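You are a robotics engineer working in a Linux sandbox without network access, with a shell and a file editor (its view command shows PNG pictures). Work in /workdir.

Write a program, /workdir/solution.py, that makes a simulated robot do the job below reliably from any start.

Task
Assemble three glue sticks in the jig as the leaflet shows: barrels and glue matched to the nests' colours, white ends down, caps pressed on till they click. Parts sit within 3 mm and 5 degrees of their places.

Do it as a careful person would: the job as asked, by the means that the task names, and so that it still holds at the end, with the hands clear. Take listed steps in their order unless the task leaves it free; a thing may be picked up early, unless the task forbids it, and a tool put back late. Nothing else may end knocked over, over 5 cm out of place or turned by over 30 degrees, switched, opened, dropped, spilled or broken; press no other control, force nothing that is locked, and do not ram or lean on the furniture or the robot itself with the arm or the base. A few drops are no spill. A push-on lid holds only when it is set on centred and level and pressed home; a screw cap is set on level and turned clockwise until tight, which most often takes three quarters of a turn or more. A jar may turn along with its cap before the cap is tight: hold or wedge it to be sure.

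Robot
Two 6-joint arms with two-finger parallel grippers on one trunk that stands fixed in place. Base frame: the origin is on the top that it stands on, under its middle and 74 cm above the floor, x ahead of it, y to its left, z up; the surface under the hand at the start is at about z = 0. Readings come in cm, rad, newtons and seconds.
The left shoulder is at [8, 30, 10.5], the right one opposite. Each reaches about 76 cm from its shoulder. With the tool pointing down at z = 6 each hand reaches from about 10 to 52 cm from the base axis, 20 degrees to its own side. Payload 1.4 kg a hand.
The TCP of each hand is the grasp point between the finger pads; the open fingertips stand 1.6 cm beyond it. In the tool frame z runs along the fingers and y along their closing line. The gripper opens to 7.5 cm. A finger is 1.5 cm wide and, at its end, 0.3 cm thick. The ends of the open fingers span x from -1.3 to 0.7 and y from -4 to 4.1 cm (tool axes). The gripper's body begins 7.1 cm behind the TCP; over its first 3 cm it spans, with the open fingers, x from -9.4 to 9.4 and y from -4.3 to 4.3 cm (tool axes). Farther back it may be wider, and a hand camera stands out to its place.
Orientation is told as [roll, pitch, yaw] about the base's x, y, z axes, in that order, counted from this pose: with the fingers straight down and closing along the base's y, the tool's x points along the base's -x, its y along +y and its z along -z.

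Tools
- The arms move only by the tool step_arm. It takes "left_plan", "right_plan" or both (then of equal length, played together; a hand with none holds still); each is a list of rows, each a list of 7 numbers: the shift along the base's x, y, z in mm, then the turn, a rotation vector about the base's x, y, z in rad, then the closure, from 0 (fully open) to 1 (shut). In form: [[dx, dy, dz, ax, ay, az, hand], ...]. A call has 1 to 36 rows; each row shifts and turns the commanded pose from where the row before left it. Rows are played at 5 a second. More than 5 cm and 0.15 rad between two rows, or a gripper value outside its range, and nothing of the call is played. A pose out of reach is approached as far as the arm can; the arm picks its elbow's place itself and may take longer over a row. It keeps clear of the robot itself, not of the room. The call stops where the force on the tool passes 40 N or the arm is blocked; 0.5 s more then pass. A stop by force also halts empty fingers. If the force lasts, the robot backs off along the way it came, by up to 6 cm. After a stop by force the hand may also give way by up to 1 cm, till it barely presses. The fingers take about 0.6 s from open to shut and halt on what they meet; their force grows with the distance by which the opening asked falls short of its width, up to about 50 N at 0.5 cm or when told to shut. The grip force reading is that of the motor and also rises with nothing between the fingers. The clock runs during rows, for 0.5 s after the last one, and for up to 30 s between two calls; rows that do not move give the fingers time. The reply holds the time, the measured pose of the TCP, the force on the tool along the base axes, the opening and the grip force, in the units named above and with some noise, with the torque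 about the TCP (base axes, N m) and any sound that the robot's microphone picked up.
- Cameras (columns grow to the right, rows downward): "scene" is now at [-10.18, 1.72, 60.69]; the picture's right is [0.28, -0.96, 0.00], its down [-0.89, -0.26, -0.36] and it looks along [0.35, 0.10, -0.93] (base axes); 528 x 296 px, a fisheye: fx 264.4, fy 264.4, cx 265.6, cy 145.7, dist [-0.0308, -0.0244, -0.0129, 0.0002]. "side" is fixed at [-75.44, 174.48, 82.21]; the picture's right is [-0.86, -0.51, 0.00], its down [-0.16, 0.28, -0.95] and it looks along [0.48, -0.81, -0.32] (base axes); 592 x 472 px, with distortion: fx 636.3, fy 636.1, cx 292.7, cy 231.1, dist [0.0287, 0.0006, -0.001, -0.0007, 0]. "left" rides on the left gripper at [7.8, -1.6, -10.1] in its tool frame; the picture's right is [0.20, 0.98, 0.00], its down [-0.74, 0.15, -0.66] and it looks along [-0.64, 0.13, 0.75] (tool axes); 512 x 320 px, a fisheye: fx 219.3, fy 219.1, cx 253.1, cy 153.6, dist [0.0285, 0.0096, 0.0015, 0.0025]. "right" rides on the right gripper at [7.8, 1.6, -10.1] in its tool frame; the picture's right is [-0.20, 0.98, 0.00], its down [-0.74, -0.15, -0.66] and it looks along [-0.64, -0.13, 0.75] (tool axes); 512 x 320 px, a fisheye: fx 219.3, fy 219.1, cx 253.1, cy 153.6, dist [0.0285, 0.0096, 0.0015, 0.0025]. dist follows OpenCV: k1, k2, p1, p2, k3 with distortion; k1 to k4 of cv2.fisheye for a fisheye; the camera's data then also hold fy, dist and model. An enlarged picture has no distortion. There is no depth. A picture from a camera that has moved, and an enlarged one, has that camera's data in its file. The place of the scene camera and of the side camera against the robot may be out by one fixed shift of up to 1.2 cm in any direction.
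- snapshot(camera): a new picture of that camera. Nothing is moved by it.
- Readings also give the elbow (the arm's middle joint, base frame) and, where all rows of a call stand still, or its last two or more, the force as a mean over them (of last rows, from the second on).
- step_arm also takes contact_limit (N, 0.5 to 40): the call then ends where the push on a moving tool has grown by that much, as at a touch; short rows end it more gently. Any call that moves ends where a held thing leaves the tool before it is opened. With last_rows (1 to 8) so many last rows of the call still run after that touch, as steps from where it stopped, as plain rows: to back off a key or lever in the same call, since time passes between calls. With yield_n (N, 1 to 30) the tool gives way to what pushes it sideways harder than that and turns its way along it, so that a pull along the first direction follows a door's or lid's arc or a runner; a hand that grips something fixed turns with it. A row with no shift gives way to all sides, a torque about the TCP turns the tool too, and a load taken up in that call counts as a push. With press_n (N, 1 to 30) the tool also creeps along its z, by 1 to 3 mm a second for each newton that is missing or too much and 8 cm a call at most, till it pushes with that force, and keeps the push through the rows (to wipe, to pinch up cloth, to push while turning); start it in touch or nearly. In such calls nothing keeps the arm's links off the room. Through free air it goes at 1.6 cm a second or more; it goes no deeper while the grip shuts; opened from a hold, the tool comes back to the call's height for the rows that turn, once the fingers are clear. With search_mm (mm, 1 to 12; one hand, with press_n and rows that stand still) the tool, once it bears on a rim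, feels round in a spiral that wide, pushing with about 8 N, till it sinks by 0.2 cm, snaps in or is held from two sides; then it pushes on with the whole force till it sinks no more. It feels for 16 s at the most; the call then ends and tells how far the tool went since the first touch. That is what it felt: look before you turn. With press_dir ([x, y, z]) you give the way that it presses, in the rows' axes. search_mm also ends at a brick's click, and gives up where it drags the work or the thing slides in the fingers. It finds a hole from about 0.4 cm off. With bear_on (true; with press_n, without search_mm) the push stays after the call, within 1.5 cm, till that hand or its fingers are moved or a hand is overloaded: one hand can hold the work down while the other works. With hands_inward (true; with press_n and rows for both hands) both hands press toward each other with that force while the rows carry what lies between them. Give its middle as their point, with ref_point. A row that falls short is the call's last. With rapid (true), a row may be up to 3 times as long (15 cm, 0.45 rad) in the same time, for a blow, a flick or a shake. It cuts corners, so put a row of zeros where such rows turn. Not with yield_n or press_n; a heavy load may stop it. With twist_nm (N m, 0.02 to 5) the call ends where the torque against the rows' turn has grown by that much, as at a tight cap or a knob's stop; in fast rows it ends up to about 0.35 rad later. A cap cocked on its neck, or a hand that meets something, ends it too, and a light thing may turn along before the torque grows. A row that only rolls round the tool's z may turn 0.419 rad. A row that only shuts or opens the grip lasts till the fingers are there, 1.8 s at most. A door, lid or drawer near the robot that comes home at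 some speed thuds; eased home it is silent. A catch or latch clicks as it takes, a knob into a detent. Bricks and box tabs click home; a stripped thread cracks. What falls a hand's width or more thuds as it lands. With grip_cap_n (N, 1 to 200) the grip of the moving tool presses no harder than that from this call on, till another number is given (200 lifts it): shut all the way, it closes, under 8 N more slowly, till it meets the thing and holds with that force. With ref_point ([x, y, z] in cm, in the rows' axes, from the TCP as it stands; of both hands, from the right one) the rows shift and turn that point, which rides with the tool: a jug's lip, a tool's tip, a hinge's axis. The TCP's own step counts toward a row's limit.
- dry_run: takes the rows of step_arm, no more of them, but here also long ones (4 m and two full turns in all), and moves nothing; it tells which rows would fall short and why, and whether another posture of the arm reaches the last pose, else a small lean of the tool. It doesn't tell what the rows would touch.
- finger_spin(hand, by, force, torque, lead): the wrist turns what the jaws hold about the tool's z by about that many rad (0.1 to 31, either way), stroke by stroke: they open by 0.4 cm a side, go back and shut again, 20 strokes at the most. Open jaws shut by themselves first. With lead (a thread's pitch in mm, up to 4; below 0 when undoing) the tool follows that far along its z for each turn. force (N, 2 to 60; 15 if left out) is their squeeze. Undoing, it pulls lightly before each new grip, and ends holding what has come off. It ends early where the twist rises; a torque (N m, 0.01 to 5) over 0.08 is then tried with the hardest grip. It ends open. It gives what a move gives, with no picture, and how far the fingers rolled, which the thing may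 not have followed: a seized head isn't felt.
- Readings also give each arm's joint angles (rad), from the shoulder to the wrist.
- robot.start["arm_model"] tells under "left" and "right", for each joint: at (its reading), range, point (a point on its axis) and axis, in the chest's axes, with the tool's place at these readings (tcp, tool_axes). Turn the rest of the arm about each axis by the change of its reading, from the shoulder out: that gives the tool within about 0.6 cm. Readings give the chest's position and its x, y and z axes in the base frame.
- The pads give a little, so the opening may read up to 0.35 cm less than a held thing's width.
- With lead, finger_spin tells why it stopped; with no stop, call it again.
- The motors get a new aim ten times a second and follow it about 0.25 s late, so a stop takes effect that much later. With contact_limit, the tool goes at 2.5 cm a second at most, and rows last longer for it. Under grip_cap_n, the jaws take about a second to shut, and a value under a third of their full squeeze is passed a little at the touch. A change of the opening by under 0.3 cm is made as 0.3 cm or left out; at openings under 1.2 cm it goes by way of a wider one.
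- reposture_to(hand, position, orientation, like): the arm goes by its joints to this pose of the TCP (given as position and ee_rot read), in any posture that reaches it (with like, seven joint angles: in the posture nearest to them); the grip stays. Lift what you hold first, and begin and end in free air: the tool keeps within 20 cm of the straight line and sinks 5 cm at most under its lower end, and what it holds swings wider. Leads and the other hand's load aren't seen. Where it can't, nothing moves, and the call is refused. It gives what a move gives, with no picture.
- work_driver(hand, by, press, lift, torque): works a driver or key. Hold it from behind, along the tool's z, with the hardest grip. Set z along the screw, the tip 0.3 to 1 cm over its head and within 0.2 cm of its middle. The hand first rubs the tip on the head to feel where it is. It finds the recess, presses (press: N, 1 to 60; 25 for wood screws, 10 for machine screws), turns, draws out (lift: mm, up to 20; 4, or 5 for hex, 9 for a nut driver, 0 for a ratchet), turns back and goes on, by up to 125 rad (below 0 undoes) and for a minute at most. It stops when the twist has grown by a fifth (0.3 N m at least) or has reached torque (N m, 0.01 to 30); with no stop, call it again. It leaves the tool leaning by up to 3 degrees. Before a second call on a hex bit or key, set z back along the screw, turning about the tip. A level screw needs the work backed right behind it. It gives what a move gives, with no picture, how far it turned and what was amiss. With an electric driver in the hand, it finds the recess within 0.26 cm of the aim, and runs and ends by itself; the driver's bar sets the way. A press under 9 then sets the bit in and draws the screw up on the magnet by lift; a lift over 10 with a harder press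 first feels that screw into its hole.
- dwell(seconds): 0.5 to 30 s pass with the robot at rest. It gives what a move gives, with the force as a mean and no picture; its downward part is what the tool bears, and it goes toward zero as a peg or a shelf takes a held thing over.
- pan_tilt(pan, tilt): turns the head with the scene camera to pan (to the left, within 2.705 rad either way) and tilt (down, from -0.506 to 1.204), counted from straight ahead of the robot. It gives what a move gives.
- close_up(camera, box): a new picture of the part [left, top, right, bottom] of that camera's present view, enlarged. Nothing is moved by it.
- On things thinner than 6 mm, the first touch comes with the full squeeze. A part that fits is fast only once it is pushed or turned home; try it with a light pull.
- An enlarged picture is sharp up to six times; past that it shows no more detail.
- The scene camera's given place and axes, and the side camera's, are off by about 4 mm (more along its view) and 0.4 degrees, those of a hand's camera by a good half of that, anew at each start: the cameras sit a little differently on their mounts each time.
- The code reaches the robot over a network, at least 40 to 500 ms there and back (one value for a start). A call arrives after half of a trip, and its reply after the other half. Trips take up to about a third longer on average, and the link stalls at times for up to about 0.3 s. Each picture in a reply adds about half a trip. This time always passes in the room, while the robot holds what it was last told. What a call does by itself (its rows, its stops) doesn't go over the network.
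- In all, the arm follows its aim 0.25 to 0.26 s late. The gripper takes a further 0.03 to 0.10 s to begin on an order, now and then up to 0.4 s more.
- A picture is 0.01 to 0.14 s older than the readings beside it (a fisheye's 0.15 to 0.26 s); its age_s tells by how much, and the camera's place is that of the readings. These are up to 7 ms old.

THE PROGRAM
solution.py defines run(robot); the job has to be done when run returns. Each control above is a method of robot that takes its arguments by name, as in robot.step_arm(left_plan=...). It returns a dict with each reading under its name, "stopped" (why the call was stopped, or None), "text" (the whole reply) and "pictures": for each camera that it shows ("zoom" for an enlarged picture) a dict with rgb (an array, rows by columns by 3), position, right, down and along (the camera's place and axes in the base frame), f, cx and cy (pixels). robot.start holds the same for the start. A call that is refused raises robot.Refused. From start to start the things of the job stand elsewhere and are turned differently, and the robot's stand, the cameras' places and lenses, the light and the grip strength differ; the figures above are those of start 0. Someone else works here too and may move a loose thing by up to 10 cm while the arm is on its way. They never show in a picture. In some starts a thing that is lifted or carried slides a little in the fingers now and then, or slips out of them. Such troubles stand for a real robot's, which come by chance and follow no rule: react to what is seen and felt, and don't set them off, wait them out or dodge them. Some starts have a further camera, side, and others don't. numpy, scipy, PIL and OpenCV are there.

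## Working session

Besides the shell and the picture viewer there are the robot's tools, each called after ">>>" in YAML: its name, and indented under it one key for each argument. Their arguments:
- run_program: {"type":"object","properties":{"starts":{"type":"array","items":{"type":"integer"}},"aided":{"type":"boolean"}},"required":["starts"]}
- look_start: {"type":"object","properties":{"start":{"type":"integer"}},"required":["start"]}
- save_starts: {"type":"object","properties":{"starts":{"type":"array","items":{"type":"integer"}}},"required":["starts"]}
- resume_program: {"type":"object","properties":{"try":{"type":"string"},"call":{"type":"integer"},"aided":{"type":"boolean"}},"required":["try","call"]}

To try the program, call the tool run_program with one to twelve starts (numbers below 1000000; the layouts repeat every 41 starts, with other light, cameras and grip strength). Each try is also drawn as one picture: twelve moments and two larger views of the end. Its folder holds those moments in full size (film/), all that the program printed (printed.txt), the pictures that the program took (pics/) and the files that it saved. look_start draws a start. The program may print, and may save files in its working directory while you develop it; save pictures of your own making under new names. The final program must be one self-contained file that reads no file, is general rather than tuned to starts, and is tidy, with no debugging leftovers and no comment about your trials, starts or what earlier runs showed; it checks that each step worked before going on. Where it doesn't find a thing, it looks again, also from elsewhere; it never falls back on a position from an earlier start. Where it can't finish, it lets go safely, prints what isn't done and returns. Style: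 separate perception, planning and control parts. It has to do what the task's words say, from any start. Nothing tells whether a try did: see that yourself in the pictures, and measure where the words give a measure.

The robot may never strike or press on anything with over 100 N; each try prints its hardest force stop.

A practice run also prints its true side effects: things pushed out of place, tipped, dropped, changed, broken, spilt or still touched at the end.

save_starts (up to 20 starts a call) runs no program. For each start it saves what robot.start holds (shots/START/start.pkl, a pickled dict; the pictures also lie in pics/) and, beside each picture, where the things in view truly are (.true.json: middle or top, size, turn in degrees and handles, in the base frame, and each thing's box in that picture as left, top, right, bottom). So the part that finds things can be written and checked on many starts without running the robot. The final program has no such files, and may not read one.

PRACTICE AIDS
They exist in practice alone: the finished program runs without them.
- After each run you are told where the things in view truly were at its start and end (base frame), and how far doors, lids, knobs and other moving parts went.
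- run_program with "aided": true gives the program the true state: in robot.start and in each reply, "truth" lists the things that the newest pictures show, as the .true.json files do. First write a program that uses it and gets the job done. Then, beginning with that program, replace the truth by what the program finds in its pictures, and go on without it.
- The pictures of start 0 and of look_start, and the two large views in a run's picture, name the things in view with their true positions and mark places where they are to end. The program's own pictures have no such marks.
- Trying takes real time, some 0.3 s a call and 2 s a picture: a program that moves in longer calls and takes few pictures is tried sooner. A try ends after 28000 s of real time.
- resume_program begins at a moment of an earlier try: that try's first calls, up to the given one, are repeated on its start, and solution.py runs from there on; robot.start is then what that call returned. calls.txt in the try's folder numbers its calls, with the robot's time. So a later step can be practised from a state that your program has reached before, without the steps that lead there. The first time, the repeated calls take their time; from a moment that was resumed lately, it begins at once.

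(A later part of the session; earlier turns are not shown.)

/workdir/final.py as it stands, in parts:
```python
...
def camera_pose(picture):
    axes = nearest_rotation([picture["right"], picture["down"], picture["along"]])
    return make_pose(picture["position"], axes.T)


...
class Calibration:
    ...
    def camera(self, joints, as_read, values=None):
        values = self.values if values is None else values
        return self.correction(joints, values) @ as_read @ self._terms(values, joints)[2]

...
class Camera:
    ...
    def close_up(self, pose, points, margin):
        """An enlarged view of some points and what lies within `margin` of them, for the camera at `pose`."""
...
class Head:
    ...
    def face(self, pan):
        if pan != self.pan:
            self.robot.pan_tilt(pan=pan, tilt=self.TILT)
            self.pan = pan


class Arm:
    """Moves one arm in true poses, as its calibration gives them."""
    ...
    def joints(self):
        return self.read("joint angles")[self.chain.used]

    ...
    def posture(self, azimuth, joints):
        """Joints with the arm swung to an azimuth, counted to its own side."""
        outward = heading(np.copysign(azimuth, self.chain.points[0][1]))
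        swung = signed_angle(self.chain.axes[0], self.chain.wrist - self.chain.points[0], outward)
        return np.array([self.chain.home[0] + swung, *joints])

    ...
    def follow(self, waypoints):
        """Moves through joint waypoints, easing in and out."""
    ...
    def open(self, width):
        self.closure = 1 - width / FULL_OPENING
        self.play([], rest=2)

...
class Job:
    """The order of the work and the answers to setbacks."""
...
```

```bash
cd /workdir; cat runs/011_start17/out.txt | cut -c1-330; python3 dev/show.py 011 True 320
```

```text
[   5    15]   ok find_jig jig  like 1.00 sup 0.91 n 544 d [-0.4  -0.01  0.83] 1.6deg
[   5    15] find_jig (True, array([28.26, -0.45, -0.  ]), np.float64(-0.0064), ('yellow', 'purple', 'blue'), array([1.1 , 0.98, 0.93], dtype=float32), array([ 0.  ,  0.  , -0.83]))
[   7    15]   ok _find_parts barrel yellow like 0.97 sup 0.93 n 178 d [-0.43  0.07  0.75] 0.9deg centre [29.17 21.95  2.85] tilt 89.4 true [28.9, 22.5, 2.6] 91
[   8    15]   NO _find_parts barrel purple like 0.63 sup 0.29 n 56 d [-0.27 -0.1  -0.02] 0.1deg centre [ 15.44 -22.07   5.48] tilt 0.1 true [28.9, 35.5, 2.6] 91
[   9    15]   NO _find_parts barrel purple like 0.64 sup 0.44 n 84 d [-0.08 -0.18  0.13] 1.5deg centre [29.61 35.47  2.26] tilt 89.1 true [28.9, 35.5, 2.6] 91
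[  10    15]   NO _find_parts barrel purple like 0.59 sup 0.23 n 44 d [-1.14  0.21 -0.32] 7.4deg centre [ 15.14 -21.39   1.72] tilt 90.1 true [28.9, 35.5, 2.6] 91
[  11    15]   NO _find_parts barrel purple like 0.39 sup 0.18 n 34 d [-1.17 -0.61 -0.08] 0.4deg centre [25.33 31.76  5.42] tilt 0.4 true [28.9, 35.5, 2.6] 91
[  12    15]   ok _find_parts barrel blue like 0.87 sup 0.87 n 167 d [-0.31 -0.53  0.59] 1.0deg centre [29.33 28.54  2.71] tilt 89.3 true [28.9, 29.0, 2.6] 91
[  13    15]   ok _find_parts core yellow like 0.98 sup 0.70 n 124 d [-0.14  0.09 -0.18] 0.3deg centre [ 15.59 -16.3    4.52] tilt 0.3 true [15.3, -15.8, 4.8] 0
[  14    15]   ok _find_parts core purple like 0.93 sup 0.70 n 125 d [ 0.13 -0.32 -0.14] 0.3deg centre [ 15.04 -22.31   4.56] tilt 0.3 true [14.8, -21.8, 4.8] 0
[  15    15]   ok _find_parts core blue like 0.92 sup 0.79 n 141 d [-0.5  -0.29 -0.22] 0.2deg centre [ 16.09 -10.28   4.48] tilt 0.2 true [15.7, -9.8, 4.8] 0
[  16    15]   NO _find_parts cap None like 0.74 sup 0.34 n 25 d [-0.23 -0.3   0.01] 5.3deg centre [ 31.32 -31.9    2.21] tilt 90.1 true [31.5, -31.6, 1.9] 0
[  17    15]   NO _find_parts cap None like 0.76 sup 0.41 n 41 d [ 0.02  0.11 -0.02] 7.4deg centre [ 32.34 -37.81   2.18] tilt 90.1 true [32.6, -37.5, 1.9] 0
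[  18    15]   NO _find_parts cap None like 0.76 sup 0.28 n 28 d [-0.07 -0.36 -0.12] 20.5deg centre [ 30.36 -25.85   2.08] tilt 90.2 true [30.4, -25.7, 1.9] 0
[  19    15]   NO _find_parts cap None like 0.56 sup 0.35 n 21 d [ 0.3  -0.09  0.17] 21.0deg centre [25.63 25.51  2.37] tilt 90.0 true [30.4, -25.7, 1.9] 0
[  20    15]   NO _find_parts cap None like 0.59 sup 0.36 n 20 d [ 0.12 -0.6  -0.03] 0.1deg centre [31.35 26.13  1.72] tilt 0.1 true [30.4, -25.7, 1.9] 0
[  21    15]   NO _find_parts cap None like 0.69 sup 0.32 n 32 d [-0.01  0.1   0.01] 0.0deg centre [ 32.47 -27.58   1.76] tilt 0.0 true [30.4, -25.7, 1.9] 0
[  22    15]   NO _find_parts cap None like 0.63 sup 0.29 n 29 d [ 0.25 -0.55  0.04] 0.1deg centre [ 32.7  -33.04   1.79] tilt 0.1 true [31.5, -31.6, 1.9] 0
[  23    15]   NO _find_parts cap None like 0.48 sup 0.32 n 20 d [ 0.72 -0.45  0.22] 6.9deg centre [30.19 24.77  2.43] tilt 89.9 true [30.4, -25.7, 1.9] 0
[  23    15] survey leaflet [48.94 -0.56  0.44] spots 25 yellow barrel [29.2 21.9  2.9]; blue barrel [29.3 28.5  2.7]; yellow core [ 15.6 -16.3   4.5]; purple core [ 15.  -22.3   4.6]; blue core [ 16.1 -10.3   4.5]
[  26    34]   ok calibrate jig  like 1.00 sup 0.88 n 520 d [-1.52 -0.45 -0.2 ] 5.2deg
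[  28    37]   ok calibrate jig  like 0.99 sup 0.95 n 499 d [ 0.45  0.2  -0.01] 0.6deg
[  30    40]   ok calibrate jig  like 0.95 sup 0.93 n 521 d [-0.03 -0.06  0.19] 0.4deg
[  30    40] calibrate (array([ 1.22,  0.33, -0.2 ,  1.26,  2.34, -2.84]), array([1.03, 0.99, 0.98], dtype=float32))
[  33    56]   ok calibrate jig  like 0.94 sup 0.93 n 524 d [ 0.17 -0.57  0.27] 1.2deg
[  35    59]   ok calibrate jig  like 0.60 sup 0.87 n 507 d [-0.    0.05 -0.21] 0.5deg
[  37    62]   ok calibrate jig  like 0.92 sup 0.92 n 498 d [0.02 0.03 0.02] 0.2deg
[  37    62] calibrate (array([-0.29, -0.13,  0.76, -1.47, -0.08, -0.97]), array([1.03, 0.99, 0.98], dtype=float32))
[  40    70]   NO _find_parts barrel purple like 0.63 sup 0.30 n 57 d [-0.26 -0.12 -0.02] 0.1deg centre [ 15.45 -22.09   5.48] tilt 0.1 true [28.9, 35.5, 2.6] 91
[  41    70]   NO _find_parts barrel purple like 0.64 sup 0.46 n 88 d [-0.1  -0.21  0.17] 1.4deg centre [29.59 35.42  2.3 ] tilt 89.1 true [28.9, 35.5, 2.6] 91
[  42    70]   NO _find_parts barrel purple like 0.61 sup 0.20 n 38 d [-0.84  0.46 -0.32] 4.0deg centre [ 15.19 -21.32   1.72] tilt 90.1 true [28.9, 35.5, 2.6] 91
[  43    70]   NO _find_parts barrel purple like 0.38 sup 0.17 n 33 d [-0.38  0.06 -0.02] 0.1deg centre [25.29 31.62  5.48] tilt 0.1 true [28.9, 35.5, 2.6] 91
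[  44    70]   NO _find_parts core blue like 0.72 sup 0.20 n 36 d [0.04 0.56 0.16] 7.2deg centre [ 17.25 -10.75   1.81] tilt 90.0 true [15.7, -9.8, 4.8] 0
[  45    70]   NO _find_parts cap None like 0.79 sup 0.35 n 26 d [-0.24 -0.32  0.02] 8.0deg centre [ 31.25 -31.88   2.22] tilt 90.1 true [31.5, -31.6, 1.9] 0
[  46    70]   NO _find_parts cap None like 0.77 sup 0.36 n 36 d [ 0.04  0.11 -0.03] 7.2deg centre [ 32.36 -37.82   2.17] tilt 90.1 true [32.6, -37.5, 1.9] 0
[  47    70]   NO _find_parts cap None like 0.77 sup 0.36 n 36 d [-1.04 -0.9  -0.06] 23.2deg centre [ 30.38 -25.91   2.14] tilt 89.9 true [30.4, -25.7, 1.9] 0
[  48    70]   NO _find_parts cap None like 0.58 sup 0.31 n 18 d [ 0.37 -0.37 -0.05] 20.2deg centre [25.7  25.21  2.16] tilt 89.9 true [30.4, -25.7, 1.9] 0
[  49    70]   NO _find_parts cap None like 0.60 sup 0.21 n 12 d [ 0.15 -0.53 -0.03] 0.1deg centre [31.39 26.2   1.72] tilt 0.1 true [30.4, -25.7, 1.9] 0
[  50    70]   NO _find_parts cap None like 0.69 sup 0.29 n 29 d [-0.06  0.1  -0.01] 0.1deg centre [ 32.42 -27.59   1.74] tilt 0.1 true [30.4, -25.7, 1.9] 0
[  51    70]   NO _find_parts cap None like 0.56 sup 0.37 n 37 d [ 0.89 -1.07  0.09] 0.0deg centre [ 33.35 -33.55   1.84] tilt 0.0 true [31.5, -31.6, 1.9] 0
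[  52    70]   NO _find_parts cap None like 0.33 sup 0.40 n 21 d [ 0.2  -0.98 -0.18] 7.3deg centre [30.44 24.91  2.02] tilt 90.1 true [30.4, -25.7, 1.9] 0
[  52    70] survey leaflet [48.95 -0.54  0.39] spots 25 yellow barrel [29.2 21.9  2.9]; blue barrel [29.3 28.5  2.7]; yellow core [ 15.6 -16.3   4.5]; purple core [ 15.  -22.3   4.6]; blue core [ 16.1 -10.3   4.5]
[  55    85]   ok sight barrel blue like 0.60 sup 0.78 n 147 d [-0.28  0.16  0.03] 1.5deg centre [29.05 28.71  2.6 ] tilt 90.8 true [28.9, 29.0, 2.6] 91
[  57    87]     settle 2 calls, off mm [-0.97 -0.62 -0.45] 0.4deg
[  58    87]   ok sight barrel blue like 0.85 sup 0.83 n 156 d [0.03 0.05 0.04] 0.3deg centre [29.08 28.79  2.64] tilt 90.8 true [28.9, 29.0, 2.6] 91
[  61    91]     settle 2 calls, off mm [0.1  0.08 0.61] 0.1deg
[  63    95] take left blue barrel cost 2.4 w 3.15 gamma 65 in_tool [4.49 0.   2.67]
[  64    95]   ok measure_grip barrel blue like 0.89 sup 0.87 n 74 d [-0.03  0.05  0.  ] 1.5deg centre [29.4  28.81  7.64] tilt 70.2 true [29.2, 29.2, 7.6] 72
[  66   100]   ok measure_grip barrel blue like 0.73 sup 0.76 n 97 d [-0.13 -0.02 -0.05] 1.3deg centre [28.12 -7.8  12.86] tilt 0.4 true [28.0, -7.2, 13.0] 1
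[  66   100]   NO find_mouth jig  like 0.08 sup 0.27 n 30 d [0.3  0.2  0.02] 0.0deg
[  74   108]     settle 8 calls, off mm [-0.41 -0.59  1.02] 0.3deg
[  75   108]   ok measure_grip barrel blue like 0.81 sup 0.82 n 88 d [ 0.11 -0.02  0.04] 0.2deg centre [28.26 -7.99 11.14] tilt 0.5 true [28.2, -7.4, 11.2] 1
[  75   108]   NO find_mouth jig  like 0.04 sup 0.35 n 58 d [0.06 0.18 0.02] 0.1deg
[  83   114]     settle 8 calls, off mm [ 0.22  1.46 -1.45] 0.6deg
[  84   114]   ok measure_grip barrel blue like 0.83 sup 0.85 n 93 d [0.02 0.02 0.01] 0.2deg centre [28.23 -7.82  9.77] tilt 0.5 true [28.2, -7.2, 9.9] 1
[  84   114]   NO find_mouth jig  like 0.31 sup 0.89 n 189 d [-0.26 -0.22 -0.11] 0.5deg
[  87   118]     settle 3 calls, off mm [-0.11  0.    0.35] 0.1deg
[  88   118]   ok measure_grip barrel blue like 0.84 sup 0.91 n 98 d [-0.01 -0.02 -0.07] 0.1deg centre [28.18 -7.96  9.86] tilt 0.1 true [28.2, -7.3, 10.0] 1
[  88   118]   NO find_mouth jig  like 0.20 sup 0.90 n 185 d [-0.27 -0.25 -0.14] 0.5deg
[  95   124]     settle 7 calls, off mm [-0.04  0.34  0.21] 0.3deg
[  95   124] line_up off [-0.    0.03  0.72] tilt 0.2 mouth-nest [0. 0. 4.] in_tool [4.58 0.03 2.72]
[ 100   128]    >> step_arm stopped in row 1 (left hand): the force on the tool changed by as much as was asked; the commanded pose now lies on the row's line, as far along as the tool got
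[ 100   128] lower short 0.96 off [ 0.05 -0.2   0.96] F [-0.3  0.4 -1. ]
[ 101   129] PRINT Setback: the blue barrel does not go in
48
```

View /workdir/view/m.png

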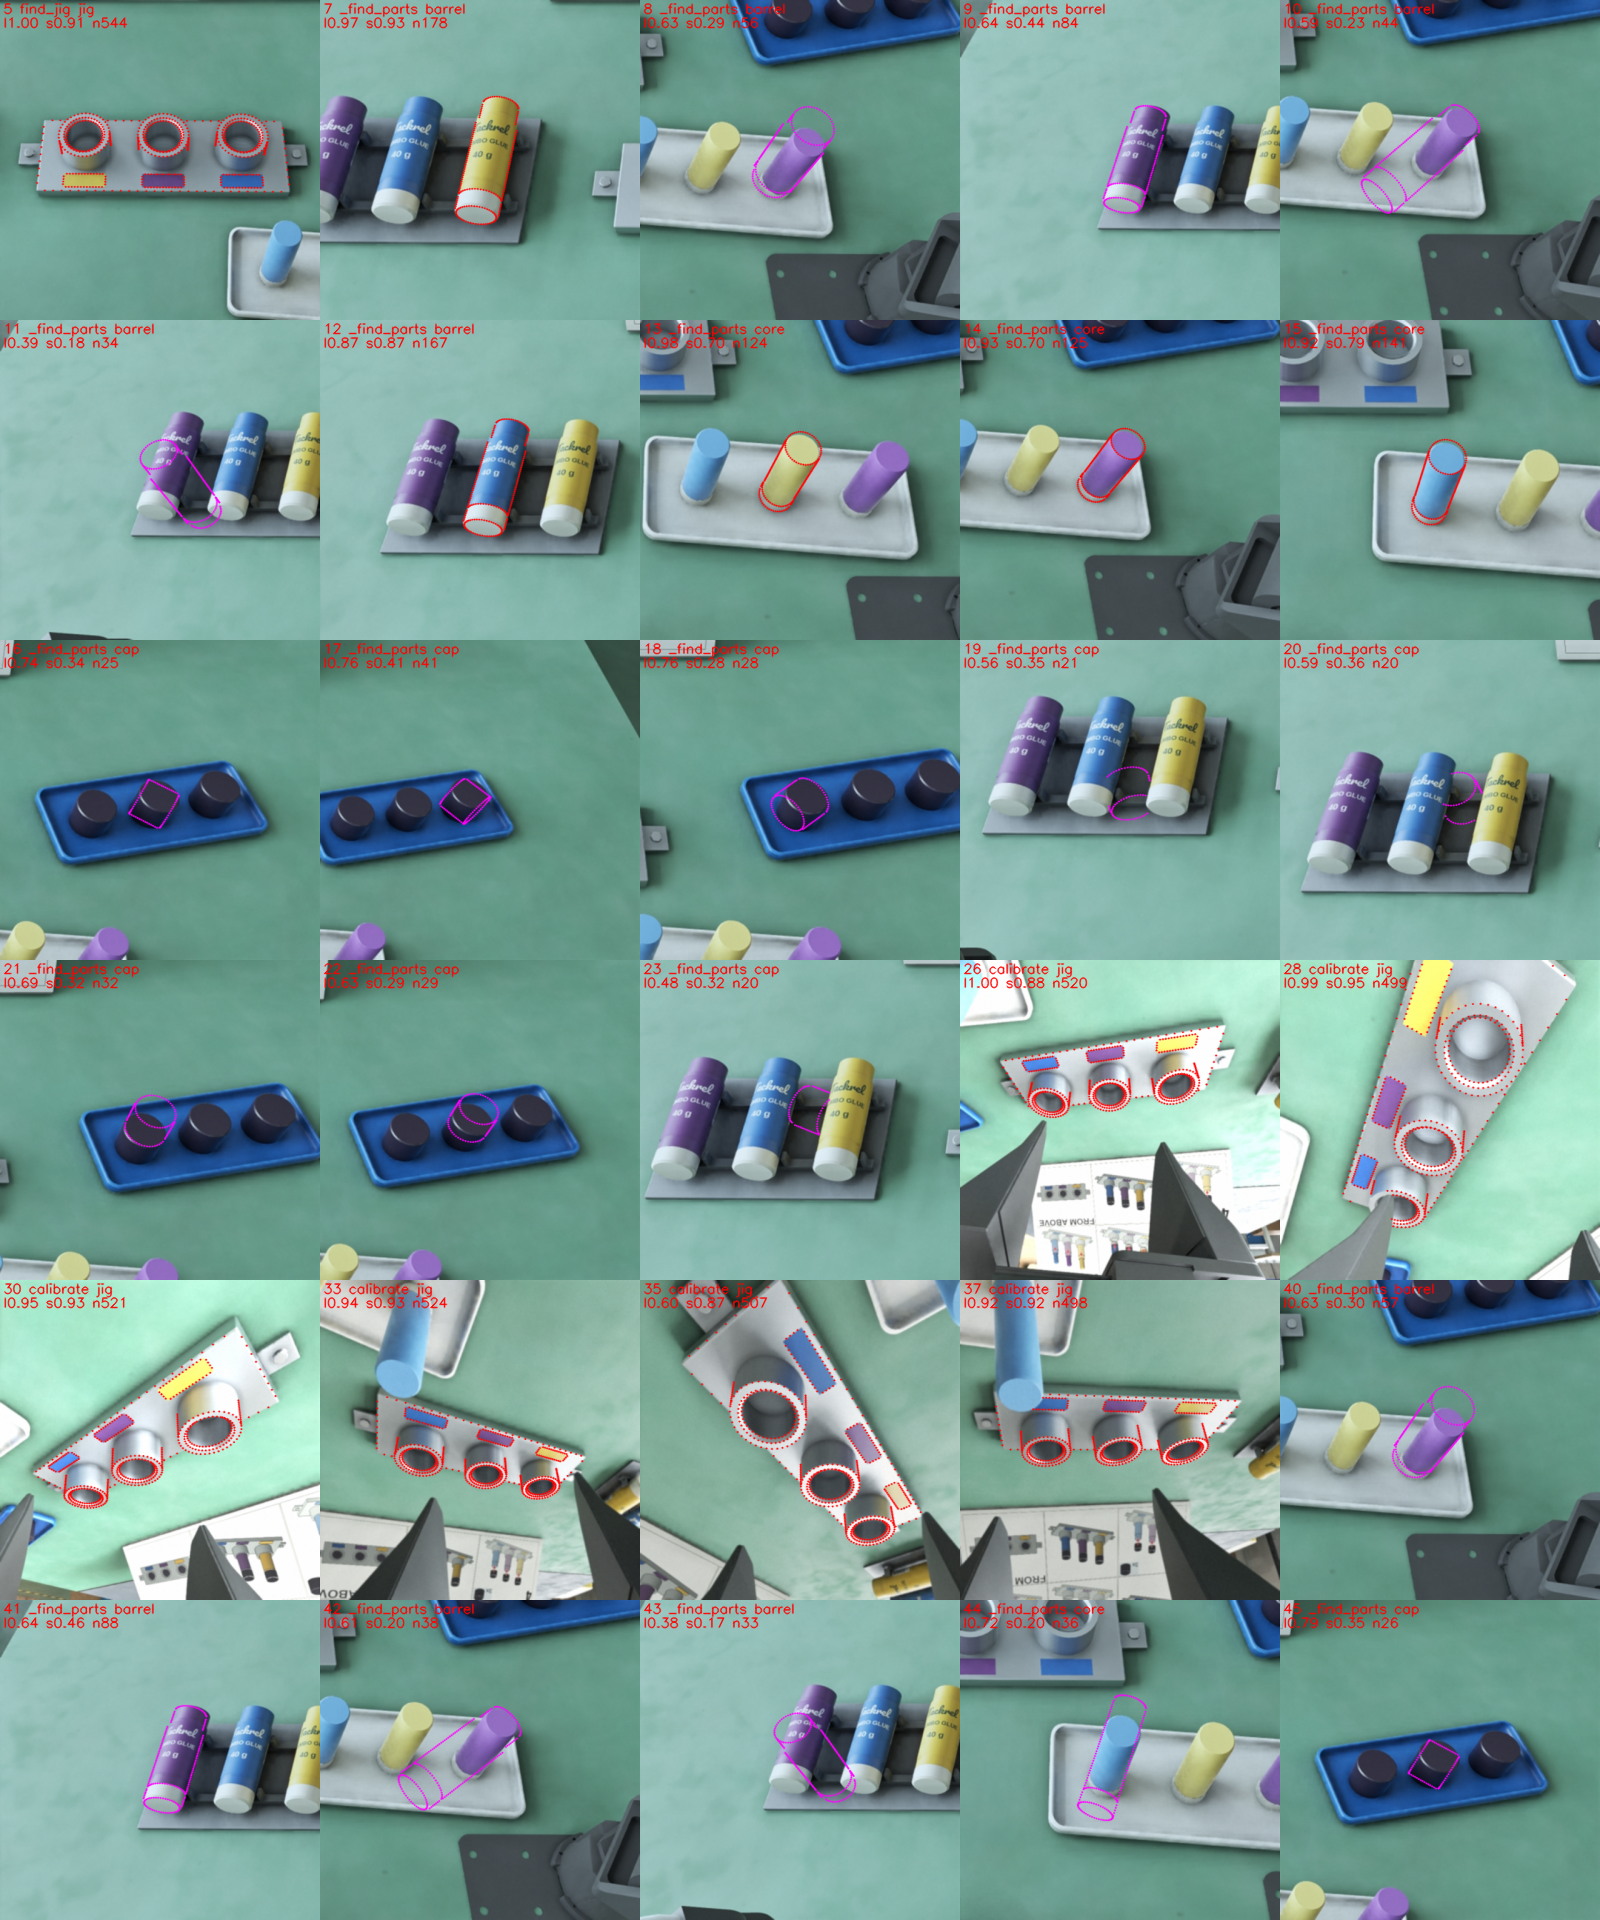

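```bash
cd /workdir; cat > dev/e5.py <<'EOF'
import pickle
def run(robot):
    job=Job(robot);job.head.face(0.0);L=[]
    for arm in job.arms.values():
        arm.follow([[arm.joints[0], *Arm.TUCKED], arm.posture(2.2, Arm.TUCKED), arm.posture(2.2, Arm.PARKED)])
    r=robot.snapshot(camera='scene');T=r['truth'];p=r['pictures']['scene'];pose=camera_pose(p);L.append(p)
    job.head.camera._view=lambda pic:pic
    yj=[t for t in T if t['name']=='blue stick barrel'][0]['centre'][1]-29
    for c in ([28,yj,2],[29,yj+29,2],*[np.mean([t['centre'] for t in T if t['name'].endswith(k)],0) for k in('core','cap')]):
        L.append(job.head.camera.close_up(pose,[c],14))
    pickle.dump(dict(pics=L,truth=T,start={k:v for k,v in robot.start.items() if k!='pictures'},cams={k:{a:b for a,b in v.items()} for k,v in robot.start['pictures'].items() if k!='side'},read={s:a.reading for s,a in job.arms.items()}),open('scene.pkl','wb'))
EOF
cat final.py dev/e5.py > solution.py
```

```text
(no output)
```

>>> run_program:
  starts: [0,1,2,3,4,5,12,19,29,33,34,39]
  aided: true

```text
start 0: the program ran to its end; ended at 17 s after 8 calls; force stops 0; side effects: none; picture: runs/012_start0/film.png
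truly, at the start (base frame, cm): yellow stick barrel middle [28.9, 22.5, 2.6], turned -90.0 degrees; yellow glue core middle [19.0, -25.0, 4.8], turned -98.0 degrees; purple stick barrel middle [28.9, 35.5, 2.6], turned -90.0 degrees; purple glue core middle [18.1, -31.0, 4.8], turned -98.0 degrees; blue stick barrel middle [28.9, 29.0, 2.6], turned -90.0 degrees; blue glue core middle [19.8, -19.1, 4.8], turned -98.0 degrees; jumbo stick cap middle [37.9, -28.7, 1.9], turned -121.0 degrees; jumbo stick cap middle [34.9, -33.9, 1.9], turned -121.0 degrees; jumbo stick cap middle [31.8, -39.0, 1.9], turned -121.0 degrees; stick cap tray middle [34.9, -33.9, 0.6], turned -121.0 degrees; glue core tray middle [19.0, -25.0, 0.6], turned -98.0 degrees; leaflet middle [55.0, 1.7, 13.3], turned -86.0 degrees
truly, at the end (base frame, cm): yellow stick barrel middle [28.9, 22.5, 2.6], turned -90.0 degrees; yellow glue core middle [19.0, -25.0, 4.8], turned -98.0 degrees; purple stick barrel middle [28.9, 35.5, 2.6], turned -90.0 degrees; purple glue core middle [18.1, -31.0, 4.8], turned -98.0 degrees; blue stick barrel middle [28.9, 29.0, 2.6], turned -90.0 degrees; blue glue core middle [19.8, -19.1, 4.8], turned -98.0 degrees; jumbo stick cap middle [37.9, -28.7, 1.9], turned -121.0 degrees; jumbo stick cap middle [34.9, -33.9, 1.9], turned -121.0 degrees; jumbo stick cap middle [31.8, -39.0, 1.9], turned -121.0 degrees

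start 1: the program ran to its end; ended at 18 s after 8 calls; force stops 0; side effects: none; picture: runs/012_start1/film.png
truly, at the start (base frame, cm): yellow stick barrel middle [28.9, 2.5, 2.6], turned -90.0 degrees; yellow glue core middle [11.7, -46.8, 4.8], turned -113.0 degrees; purple stick barrel middle [28.9, 15.5, 2.6], turned -90.0 degrees; purple glue core middle [9.4, -52.3, 4.8], turned -113.0 degrees; blue stick barrel middle [28.9, 9.0, 2.6], turned -90.0 degrees; blue glue core middle [14.0, -41.3, 4.8], turned -113.0 degrees; jumbo stick cap middle [44.3, -44.0, 1.9], turned -116.0 degrees; jumbo stick cap middle [41.7, -49.5, 1.9], turned -116.0 degrees; jumbo stick cap middle [39.1, -54.9, 1.9], turned -116.0 degrees; glue core tray middle [11.7, -46.8, 0.6], turned -113.0 degrees; stick cap tray middle [41.7, -49.5, 0.6], turned -116.0 degrees
truly, at the end (base frame, cm): yellow stick barrel middle [28.9, 2.5, 2.6], turned -90.0 degrees; yellow glue core middle [11.7, -46.8, 4.8], turned -113.0 degrees; purple stick barrel middle [28.9, 15.5, 2.6], turned -90.0 degrees; purple glue core middle [9.4, -52.3, 4.8], turned -113.0 degrees; blue stick barrel middle [28.9, 9.0, 2.6], turned -90.0 degrees; blue glue core middle [14.0, -41.3, 4.8], turned -113.0 degrees; jumbo stick cap middle [44.3, -44.0, 1.9], turned -116.0 degrees; jumbo stick cap middle [41.7, -49.5, 1.9], turned -116.0 degrees; jumbo stick cap middle [39.1, -54.9, 1.9], turned -116.0 degrees; glue core tray middle [11.7, -46.8, 0.6], turned -113.0 degrees

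start 2: the program ran to its end; ended at 16 s after 8 calls; force stops 0; side effects: none; picture: runs/012_start2/film.png
truly, at the start (base frame, cm): yellow stick barrel middle [28.9, 17.5, 2.6], turned -90.0 degrees; yellow glue core middle [21.8, -29.6, 4.8], turned -73.0 degrees; purple stick barrel middle [28.9, 30.5, 2.6], turned -90.0 degrees; purple glue core middle [23.6, -35.3, 4.8], turned -73.0 degrees; blue stick barrel middle [28.9, 24.0, 2.6], turned -90.0 degrees; blue glue core middle [20.0, -23.8, 4.8], turned -73.0 degrees; jumbo stick cap middle [48.6, -28.2, 1.9], turned -120.0 degrees; jumbo stick cap middle [45.7, -33.4, 1.9], turned -120.0 degrees; jumbo stick cap middle [42.7, -38.6, 1.9], turned -120.0 degrees; stick cap tray middle [45.7, -33.4, 0.6], turned -120.0 degrees; glue core tray middle [21.8, -29.6, 0.6], turned -73.0 degrees; leaflet middle [45.8, 1.0, 13.3], turned -90.0 degrees
truly, at the end (base frame, cm): yellow stick barrel middle [28.9, 17.5, 2.6], turned -90.0 degrees; yellow glue core middle [21.8, -29.6, 4.8], turned -73.0 degrees; purple stick barrel middle [28.9, 30.5, 2.6], turned -90.0 degrees; purple glue core middle [23.6, -35.3, 4.8], turned -73.0 degrees; blue stick barrel middle [28.9, 24.0, 2.6], turned -90.0 degrees; blue glue core middle [20.0, -23.8, 4.8], turned -73.0 degrees; jumbo stick cap middle [48.6, -28.2, 1.9], turned -120.0 degrees; jumbo stick cap middle [45.7, -33.4, 1.9], turned -120.0 degrees; jumbo stick cap middle [42.7, -38.6, 1.9], turned -120.0 degrees

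start 3: the program ran to its end; ended at 17 s after 8 calls; force stops 0; side effects: none; picture: runs/012_start3/film.png
truly, at the start (base frame, cm): yellow stick barrel middle [28.9, 42.5, 2.6], turned -90.0 degrees; yellow glue core middle [14.4, -4.8, 4.8], turned -115.0 degrees; purple stick barrel middle [28.9, 55.5, 2.6], turned -90.0 degrees; purple glue core middle [11.9, -10.2, 4.8], turned -115.0 degrees; blue stick barrel middle [28.9, 49.0, 2.6], turned -90.0 degrees; blue glue core middle [17.0, 0.7, 4.8], turned -115.0 degrees; jumbo stick cap middle [33.0, -1.3, 1.9], turned -100.0 degrees; jumbo stick cap middle [31.9, -7.2, 1.9], turned -100.0 degrees; jumbo stick cap middle [30.9, -13.1, 1.9], turned -100.0 degrees; leaflet middle [54.8, 22.0, 13.3], turned -87.0 degrees; stick cap tray middle [31.9, -7.2, 0.6], turned -100.0 degrees; glue core tray middle [14.4, -4.8, 0.6], turned -115.0 degrees
truly, at the end (base frame, cm): yellow stick barrel middle [28.9, 42.5, 2.6], turned -90.0 degrees; yellow glue core middle [14.4, -4.8, 4.8], turned -115.0 degrees; purple stick barrel middle [28.9, 55.5, 2.6], turned -90.0 degrees; purple glue core middle [11.9, -10.2, 4.8], turned -115.0 degrees; blue stick barrel middle [28.9, 49.0, 2.6], turned -90.0 degrees; blue glue core middle [17.0, 0.7, 4.8], turned -115.0 degrees; jumbo stick cap middle [33.0, -1.3, 1.9], turned -100.0 degrees; jumbo stick cap middle [31.9, -7.2, 1.9], turned -100.0 degrees; jumbo stick cap middle [30.9, -13.1, 1.9], turned -100.0 degrees

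start 4: the program ran to its end; ended at 17 s after 8 calls; force stops 0; side effects: none; picture: runs/012_start4/film.png
truly, at the start (base frame, cm): yellow stick barrel middle [28.9, 2.5, 2.6], turned -90.0 degrees; yellow glue core middle [17.3, -52.2, 4.8], turned -72.0 degrees; purple stick barrel middle [28.9, 15.5, 2.6], turned -90.0 degrees; purple glue core middle [19.1, -58.0, 4.8], turned -72.0 degrees; blue stick barrel middle [28.9, 9.0, 2.6], turned -90.0 degrees; blue glue core middle [15.5, -46.5, 4.8], turned -72.0 degrees; jumbo stick cap middle [31.1, -44.8, 1.9], turned -69.0 degrees; jumbo stick cap middle [33.2, -50.4, 1.9], turned -69.0 degrees; jumbo stick cap middle [35.4, -56.0, 1.9], turned -69.0 degrees; glue core tray middle [17.3, -52.2, 0.6], turned -72.0 degrees; stick cap tray middle [33.2, -50.4, 0.6], turned -69.0 degrees
truly, at the end (base frame, cm): yellow stick barrel middle [28.9, 2.5, 2.6], turned -90.0 degrees; yellow glue core middle [17.3, -52.2, 4.8], turned -72.0 degrees; purple stick barrel middle [28.9, 15.5, 2.6], turned -90.0 degrees; purple glue core middle [19.1, -58.0, 4.8], turned -72.0 degrees; blue stick barrel middle [28.9, 9.0, 2.6], turned -90.0 degrees; blue glue core middle [15.5, -46.5, 4.8], turned -72.0 degrees; jumbo stick cap middle [31.1, -44.8, 1.9], turned -69.0 degrees; jumbo stick cap middle [33.2, -50.4, 1.9], turned -69.0 degrees; jumbo stick cap middle [35.4, -56.0, 1.9], turned -69.0 degrees; glue core tray middle [17.3, -52.2, 0.6], turned -72.0 degrees

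start 5: the program ran to its end; ended at 19 s after 8 calls; force stops 0; side effects: none; picture: runs/012_start5/film.png
truly, at the start (base frame, cm): yellow stick barrel middle [28.9, 22.5, 2.6], turned -90.0 degrees; yellow glue core middle [25.9, -28.7, 4.8], turned -92.0 degrees; purple stick barrel middle [28.9, 35.5, 2.6], turned -90.0 degrees; purple glue core middle [25.7, -34.7, 4.8], turned -92.0 degrees; blue stick barrel middle [28.9, 29.0, 2.6], turned -90.0 degrees; blue glue core middle [26.1, -22.7, 4.8], turned -92.0 degrees; jumbo stick cap middle [45.0, -17.5, 1.9], turned -91.0 degrees; jumbo stick cap middle [44.9, -23.5, 1.9], turned -91.0 degrees; jumbo stick cap middle [44.8, -29.5, 1.9], turned -91.0 degrees; stick cap tray middle [44.9, -23.5, 0.6], turned -91.0 degrees; leaflet middle [49.2, 11.7, 13.3], turned -87.0 degrees; glue core tray middle [25.9, -28.7, 0.6], turned -92.0 degrees
truly, at the end (base frame, cm): yellow stick barrel middle [28.9, 22.5, 2.6], turned -90.0 degrees; yellow glue core middle [25.9, -28.7, 4.8], turned -92.0 degrees; purple stick barrel middle [28.9, 35.5, 2.6], turned -90.0 degrees; purple glue core middle [25.7, -34.7, 4.8], turned -92.0 degrees; blue stick barrel middle [28.9, 29.0, 2.6], turned -90.0 degrees; blue glue core middle [26.1, -22.7, 4.8], turned -92.0 degrees; jumbo stick cap middle [45.0, -17.5, 1.9], turned -91.0 degrees; jumbo stick cap middle [44.9, -23.5, 1.9], turned -91.0 degrees; jumbo stick cap middle [44.8, -29.5, 1.9], turned -91.0 degrees

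start 12: the program ran to its end; ended at 17 s after 8 calls; force stops 0; side effects: none; picture: runs/012_start12/film.png
truly, at the start (base frame, cm): yellow stick barrel middle [28.9, 42.5, 2.6], turned -90.0 degrees; yellow glue core middle [13.3, -6.3, 4.8], turned -77.0 degrees; purple stick barrel middle [28.9, 55.5, 2.6], turned -90.0 degrees; purple glue core middle [14.6, -12.2, 4.8], turned -77.0 degrees; blue stick barrel middle [28.9, 49.0, 2.6], turned -90.0 degrees; blue glue core middle [12.0, -0.5, 4.8], turned -77.0 degrees; jumbo stick cap middle [31.8, -6.8, 1.9], turned -54.0 degrees; jumbo stick cap middle [35.3, -11.6, 1.9], turned -54.0 degrees; jumbo stick cap middle [38.8, -16.5, 1.9], turned -54.0 degrees; leaflet middle [48.3, 26.3, 13.3], turned -97.0 degrees; stick cap tray middle [35.3, -11.6, 0.6], turned -54.0 degrees; glue core tray middle [13.3, -6.3, 0.6], turned -77.0 degrees
truly, at the end (base frame, cm): yellow stick barrel middle [28.9, 42.5, 2.6], turned -90.0 degrees; yellow glue core middle [13.3, -6.3, 4.8], turned -77.0 degrees; purple stick barrel middle [28.9, 55.5, 2.6], turned -90.0 degrees; purple glue core middle [14.6, -12.2, 4.8], turned -77.0 degrees; blue stick barrel middle [28.9, 49.0, 2.6], turned -90.0 degrees; blue glue core middle [12.0, -0.5, 4.8], turned -77.0 degrees; jumbo stick cap middle [31.8, -6.8, 1.9], turned -54.0 degrees; jumbo stick cap middle [35.3, -11.6, 1.9], turned -54.0 degrees; jumbo stick cap middle [38.8, -16.5, 1.9], turned -54.0 degrees

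start 19: the program ran to its end; ended at 16 s after 8 calls; force stops 0; side effects: none; picture: runs/012_start19/film.png
truly, at the start (base frame, cm): yellow stick barrel middle [28.9, 42.5, 2.6], turned -90.0 degrees; yellow glue core middle [13.7, -5.5, 4.8], turned -108.0 degrees; purple stick barrel middle [28.9, 55.5, 2.6], turned -90.0 degrees; purple glue core middle [11.8, -11.2, 4.8], turned -108.0 degrees; blue stick barrel middle [28.9, 49.0, 2.6], turned -90.0 degrees; blue glue core middle [15.5, 0.2, 4.8], turned -108.0 degrees; jumbo stick cap middle [33.0, -4.3, 1.9], turned -79.0 degrees; jumbo stick cap middle [34.1, -10.2, 1.9], turned -79.0 degrees; jumbo stick cap middle [35.2, -16.1, 1.9], turned -79.0 degrees; stick cap tray middle [34.1, -10.2, 0.6], turned -79.0 degrees; glue core tray middle [13.7, -5.5, 0.6], turned -108.0 degrees
truly, at the end (base frame, cm): yellow stick barrel middle [28.9, 42.5, 2.6], turned -90.0 degrees; yellow glue core middle [13.7, -5.5, 4.8], turned -108.0 degrees; purple stick barrel middle [28.9, 55.5, 2.6], turned -90.0 degrees; purple glue core middle [11.8, -11.2, 4.8], turned -108.0 degrees; blue stick barrel middle [28.9, 49.0, 2.6], turned -90.0 degrees; blue glue core middle [15.5, 0.2, 4.8], turned -108.0 degrees; jumbo stick cap middle [33.0, -4.3, 1.9], turned -79.0 degrees; jumbo stick cap middle [34.1, -10.2, 1.9], turned -79.0 degrees; jumbo stick cap middle [35.2, -16.1, 1.9], turned -79.0 degrees

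start 29: the program ran to its end; ended at 18 s after 8 calls; force stops 0; side effects: none; picture: runs/012_start29/film.png
truly, at the start (base frame, cm): yellow stick barrel middle [28.9, 2.5, 2.6], turned -90.0 degrees; yellow glue core middle [11.0, -49.4, 4.8], turned -111.0 degrees; purple stick barrel middle [28.9, 15.5, 2.6], turned -90.0 degrees; purple glue core middle [8.9, -55.0, 4.8], turned -111.0 degrees; blue stick barrel middle [28.9, 9.0, 2.6], turned -90.0 degrees; blue glue core middle [13.2, -43.8, 4.8], turned -111.0 degrees; jumbo stick cap middle [34.1, -47.3, 1.9], turned -118.0 degrees; jumbo stick cap middle [31.2, -52.6, 1.9], turned -118.0 degrees; jumbo stick cap middle [28.4, -57.9, 1.9], turned -118.0 degrees; leaflet middle [48.8, -8.4, 13.3], turned -81.0 degrees; stick cap tray middle [31.2, -52.6, 0.6], turned -118.0 degrees; glue core tray middle [11.0, -49.4, 0.6], turned -111.0 degrees
truly, at the end (base frame, cm): yellow stick barrel middle [28.9, 2.5, 2.6], turned -90.0 degrees; yellow glue core middle [11.0, -49.4, 4.8], turned -111.0 degrees; purple stick barrel middle [28.9, 15.5, 2.6], turned -90.0 degrees; purple glue core middle [8.9, -55.0, 4.8], turned -111.0 degrees; blue stick barrel middle [28.9, 9.0, 2.6], turned -90.0 degrees; blue glue core middle [13.2, -43.8, 4.8], turned -111.0 degrees; jumbo stick cap middle [34.1, -47.3, 1.9], turned -118.0 degrees; jumbo stick cap middle [31.2, -52.6, 1.9], turned -118.0 degrees; jumbo stick cap middle [28.4, -57.9, 1.9], turned -118.0 degrees; glue core tray middle [11.0, -49.4, 0.6], turned -111.0 degrees

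start 33: the program ran to its end; ended at 18 s after 8 calls; force stops 0; side effects: none; picture: runs/012_start33/film.png
truly, at the start (base frame, cm): yellow stick barrel middle [28.9, 42.5, 2.6], turned -90.0 degrees; yellow glue core middle [17.9, -4.9, 4.8], turned -63.0 degrees; purple stick barrel middle [28.9, 55.5, 2.6], turned -90.0 degrees; purple glue core middle [20.7, -10.2, 4.8], turned -63.0 degrees; blue stick barrel middle [28.9, 49.0, 2.6], turned -90.0 degrees; blue glue core middle [15.2, 0.4, 4.8], turned -63.0 degrees; jumbo stick cap middle [32.0, -5.3, 1.9], turned -85.0 degrees; jumbo stick cap middle [32.5, -11.3, 1.9], turned -85.0 degrees; jumbo stick cap middle [33.0, -17.3, 1.9], turned -85.0 degrees; leaflet middle [48.9, 25.9, 13.3], turned -86.0 degrees; stick cap tray middle [32.5, -11.3, 0.6], turned -85.0 degrees; glue core tray middle [17.9, -4.9, 0.6], turned -63.0 degrees
truly, at the end (base frame, cm): yellow stick barrel middle [28.9, 42.5, 2.6], turned -90.0 degrees; yellow glue core middle [17.9, -4.9, 4.8], turned -63.0 degrees; purple stick barrel middle [28.9, 55.5, 2.6], turned -90.0 degrees; purple glue core middle [20.7, -10.2, 4.8], turned -63.0 degrees; blue stick barrel middle [28.9, 49.0, 2.6], turned -90.0 degrees; blue glue core middle [15.2, 0.4, 4.8], turned -63.0 degrees; jumbo stick cap middle [32.0, -5.3, 1.9], turned -85.0 degrees; jumbo stick cap middle [32.5, -11.3, 1.9], turned -85.0 degrees; jumbo stick cap middle [33.0, -17.3, 1.9], turned -85.0 degrees

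start 34: the program ran to its end; ended at 15 s after 8 calls; force stops 0; side effects: none; picture: runs/012_start34/film.png
truly, at the start (base frame, cm): yellow stick barrel middle [28.9, 2.5, 2.6], turned -90.0 degrees; yellow glue core middle [19.4, -45.9, 4.8], turned -55.0 degrees; purple stick barrel middle [28.9, 15.5, 2.6], turned -90.0 degrees; purple glue core middle [22.8, -50.8, 4.8], turned -55.0 degrees; blue stick barrel middle [28.9, 9.0, 2.6], turned -90.0 degrees; blue glue core middle [16.0, -40.9, 4.8], turned -55.0 degrees; jumbo stick cap middle [40.7, -43.7, 1.9], turned -102.0 degrees; jumbo stick cap middle [39.4, -49.6, 1.9], turned -102.0 degrees; jumbo stick cap middle [38.2, -55.4, 1.9], turned -102.0 degrees; glue core tray middle [19.4, -45.9, 0.6], turned -55.0 degrees; stick cap tray middle [39.4, -49.6, 0.6], turned -102.0 degrees
truly, at the end (base frame, cm): yellow stick barrel middle [28.9, 2.5, 2.6], turned -90.0 degrees; yellow glue core middle [19.4, -45.9, 4.8], turned -55.0 degrees; purple stick barrel middle [28.9, 15.5, 2.6], turned -90.0 degrees; purple glue core middle [22.8, -50.8, 4.8], turned -55.0 degrees; blue stick barrel middle [28.9, 9.0, 2.6], turned -90.0 degrees; blue glue core middle [16.0, -40.9, 4.8], turned -55.0 degrees; jumbo stick cap middle [40.7, -43.7, 1.9], turned -102.0 degrees; jumbo stick cap middle [39.4, -49.6, 1.9], turned -102.0 degrees; jumbo stick cap middle [38.2, -55.4, 1.9], turned -102.0 degrees; glue core tray middle [19.4, -45.9, 0.6], turned -55.0 degrees

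start 39: the program ran to its end; ended at 16 s after 8 calls; force stops 0; side effects: none; picture: runs/012_start39/film.png
truly, at the start (base frame, cm): yellow stick barrel middle [28.9, 2.5, 2.6], turned -90.0 degrees; yellow glue core middle [18.4, -47.5, 4.8], turned -70.0 degrees; purple stick barrel middle [28.9, 15.5, 2.6], turned -90.0 degrees; purple glue core middle [20.5, -53.2, 4.8], turned -70.0 degrees; blue stick barrel middle [28.9, 9.0, 2.6], turned -90.0 degrees; blue glue core middle [16.4, -41.9, 4.8], turned -70.0 degrees; jumbo stick cap middle [40.3, -42.7, 1.9], turned -103.0 degrees; jumbo stick cap middle [38.9, -48.6, 1.9], turned -103.0 degrees; jumbo stick cap middle [37.5, -54.4, 1.9], turned -103.0 degrees; glue core tray middle [18.4, -47.5, 0.6], turned -70.0 degrees; stick cap tray middle [38.9, -48.6, 0.6], turned -103.0 degrees; leaflet middle [51.8, -10.5, 13.3], turned -109.0 degrees
truly, at the end (base frame, cm): yellow stick barrel middle [28.9, 2.5, 2.6], turned -90.0 degrees; yellow glue core middle [18.4, -47.5, 4.8], turned -70.0 degrees; purple stick barrel middle [28.9, 15.5, 2.6], turned -90.0 degrees; purple glue core middle [20.5, -53.2, 4.8], turned -70.0 degrees; blue stick barrel middle [28.9, 9.0, 2.6], turned -90.0 degrees; blue glue core middle [16.4, -41.9, 4.8], turned -70.0 degrees; jumbo stick cap middle [40.3, -42.7, 1.9], turned -103.0 degrees; jumbo stick cap middle [38.9, -48.6, 1.9], turned -103.0 degrees; jumbo stick cap middle [37.5, -54.4, 1.9], turned -103.0 degrees; glue core tray middle [18.4, -47.5, 0.6], turned -70.0 degrees
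```

```bash
cd /workdir; python3 - <<'EOF'
import pickle,glob,cv2,numpy as np
ims=[]
for f in sorted(glob.glob('runs/012_*/scene.pkl')):
    D=pickle.load(open(f,'rb'));im=np.ascontiguousarray(D['pics'][0]['rgb'][:,:,::-1]);cv2.putText(im,f.split('/')[1],(3,14),0,0.5,(0,0,255));ims.append(im)
cv2.imwrite('view/m.png',np.vstack([np.hstack(ims[i:i+3]) for i in range(0,12,3)]))
EOF
```

```text
(no output)
```

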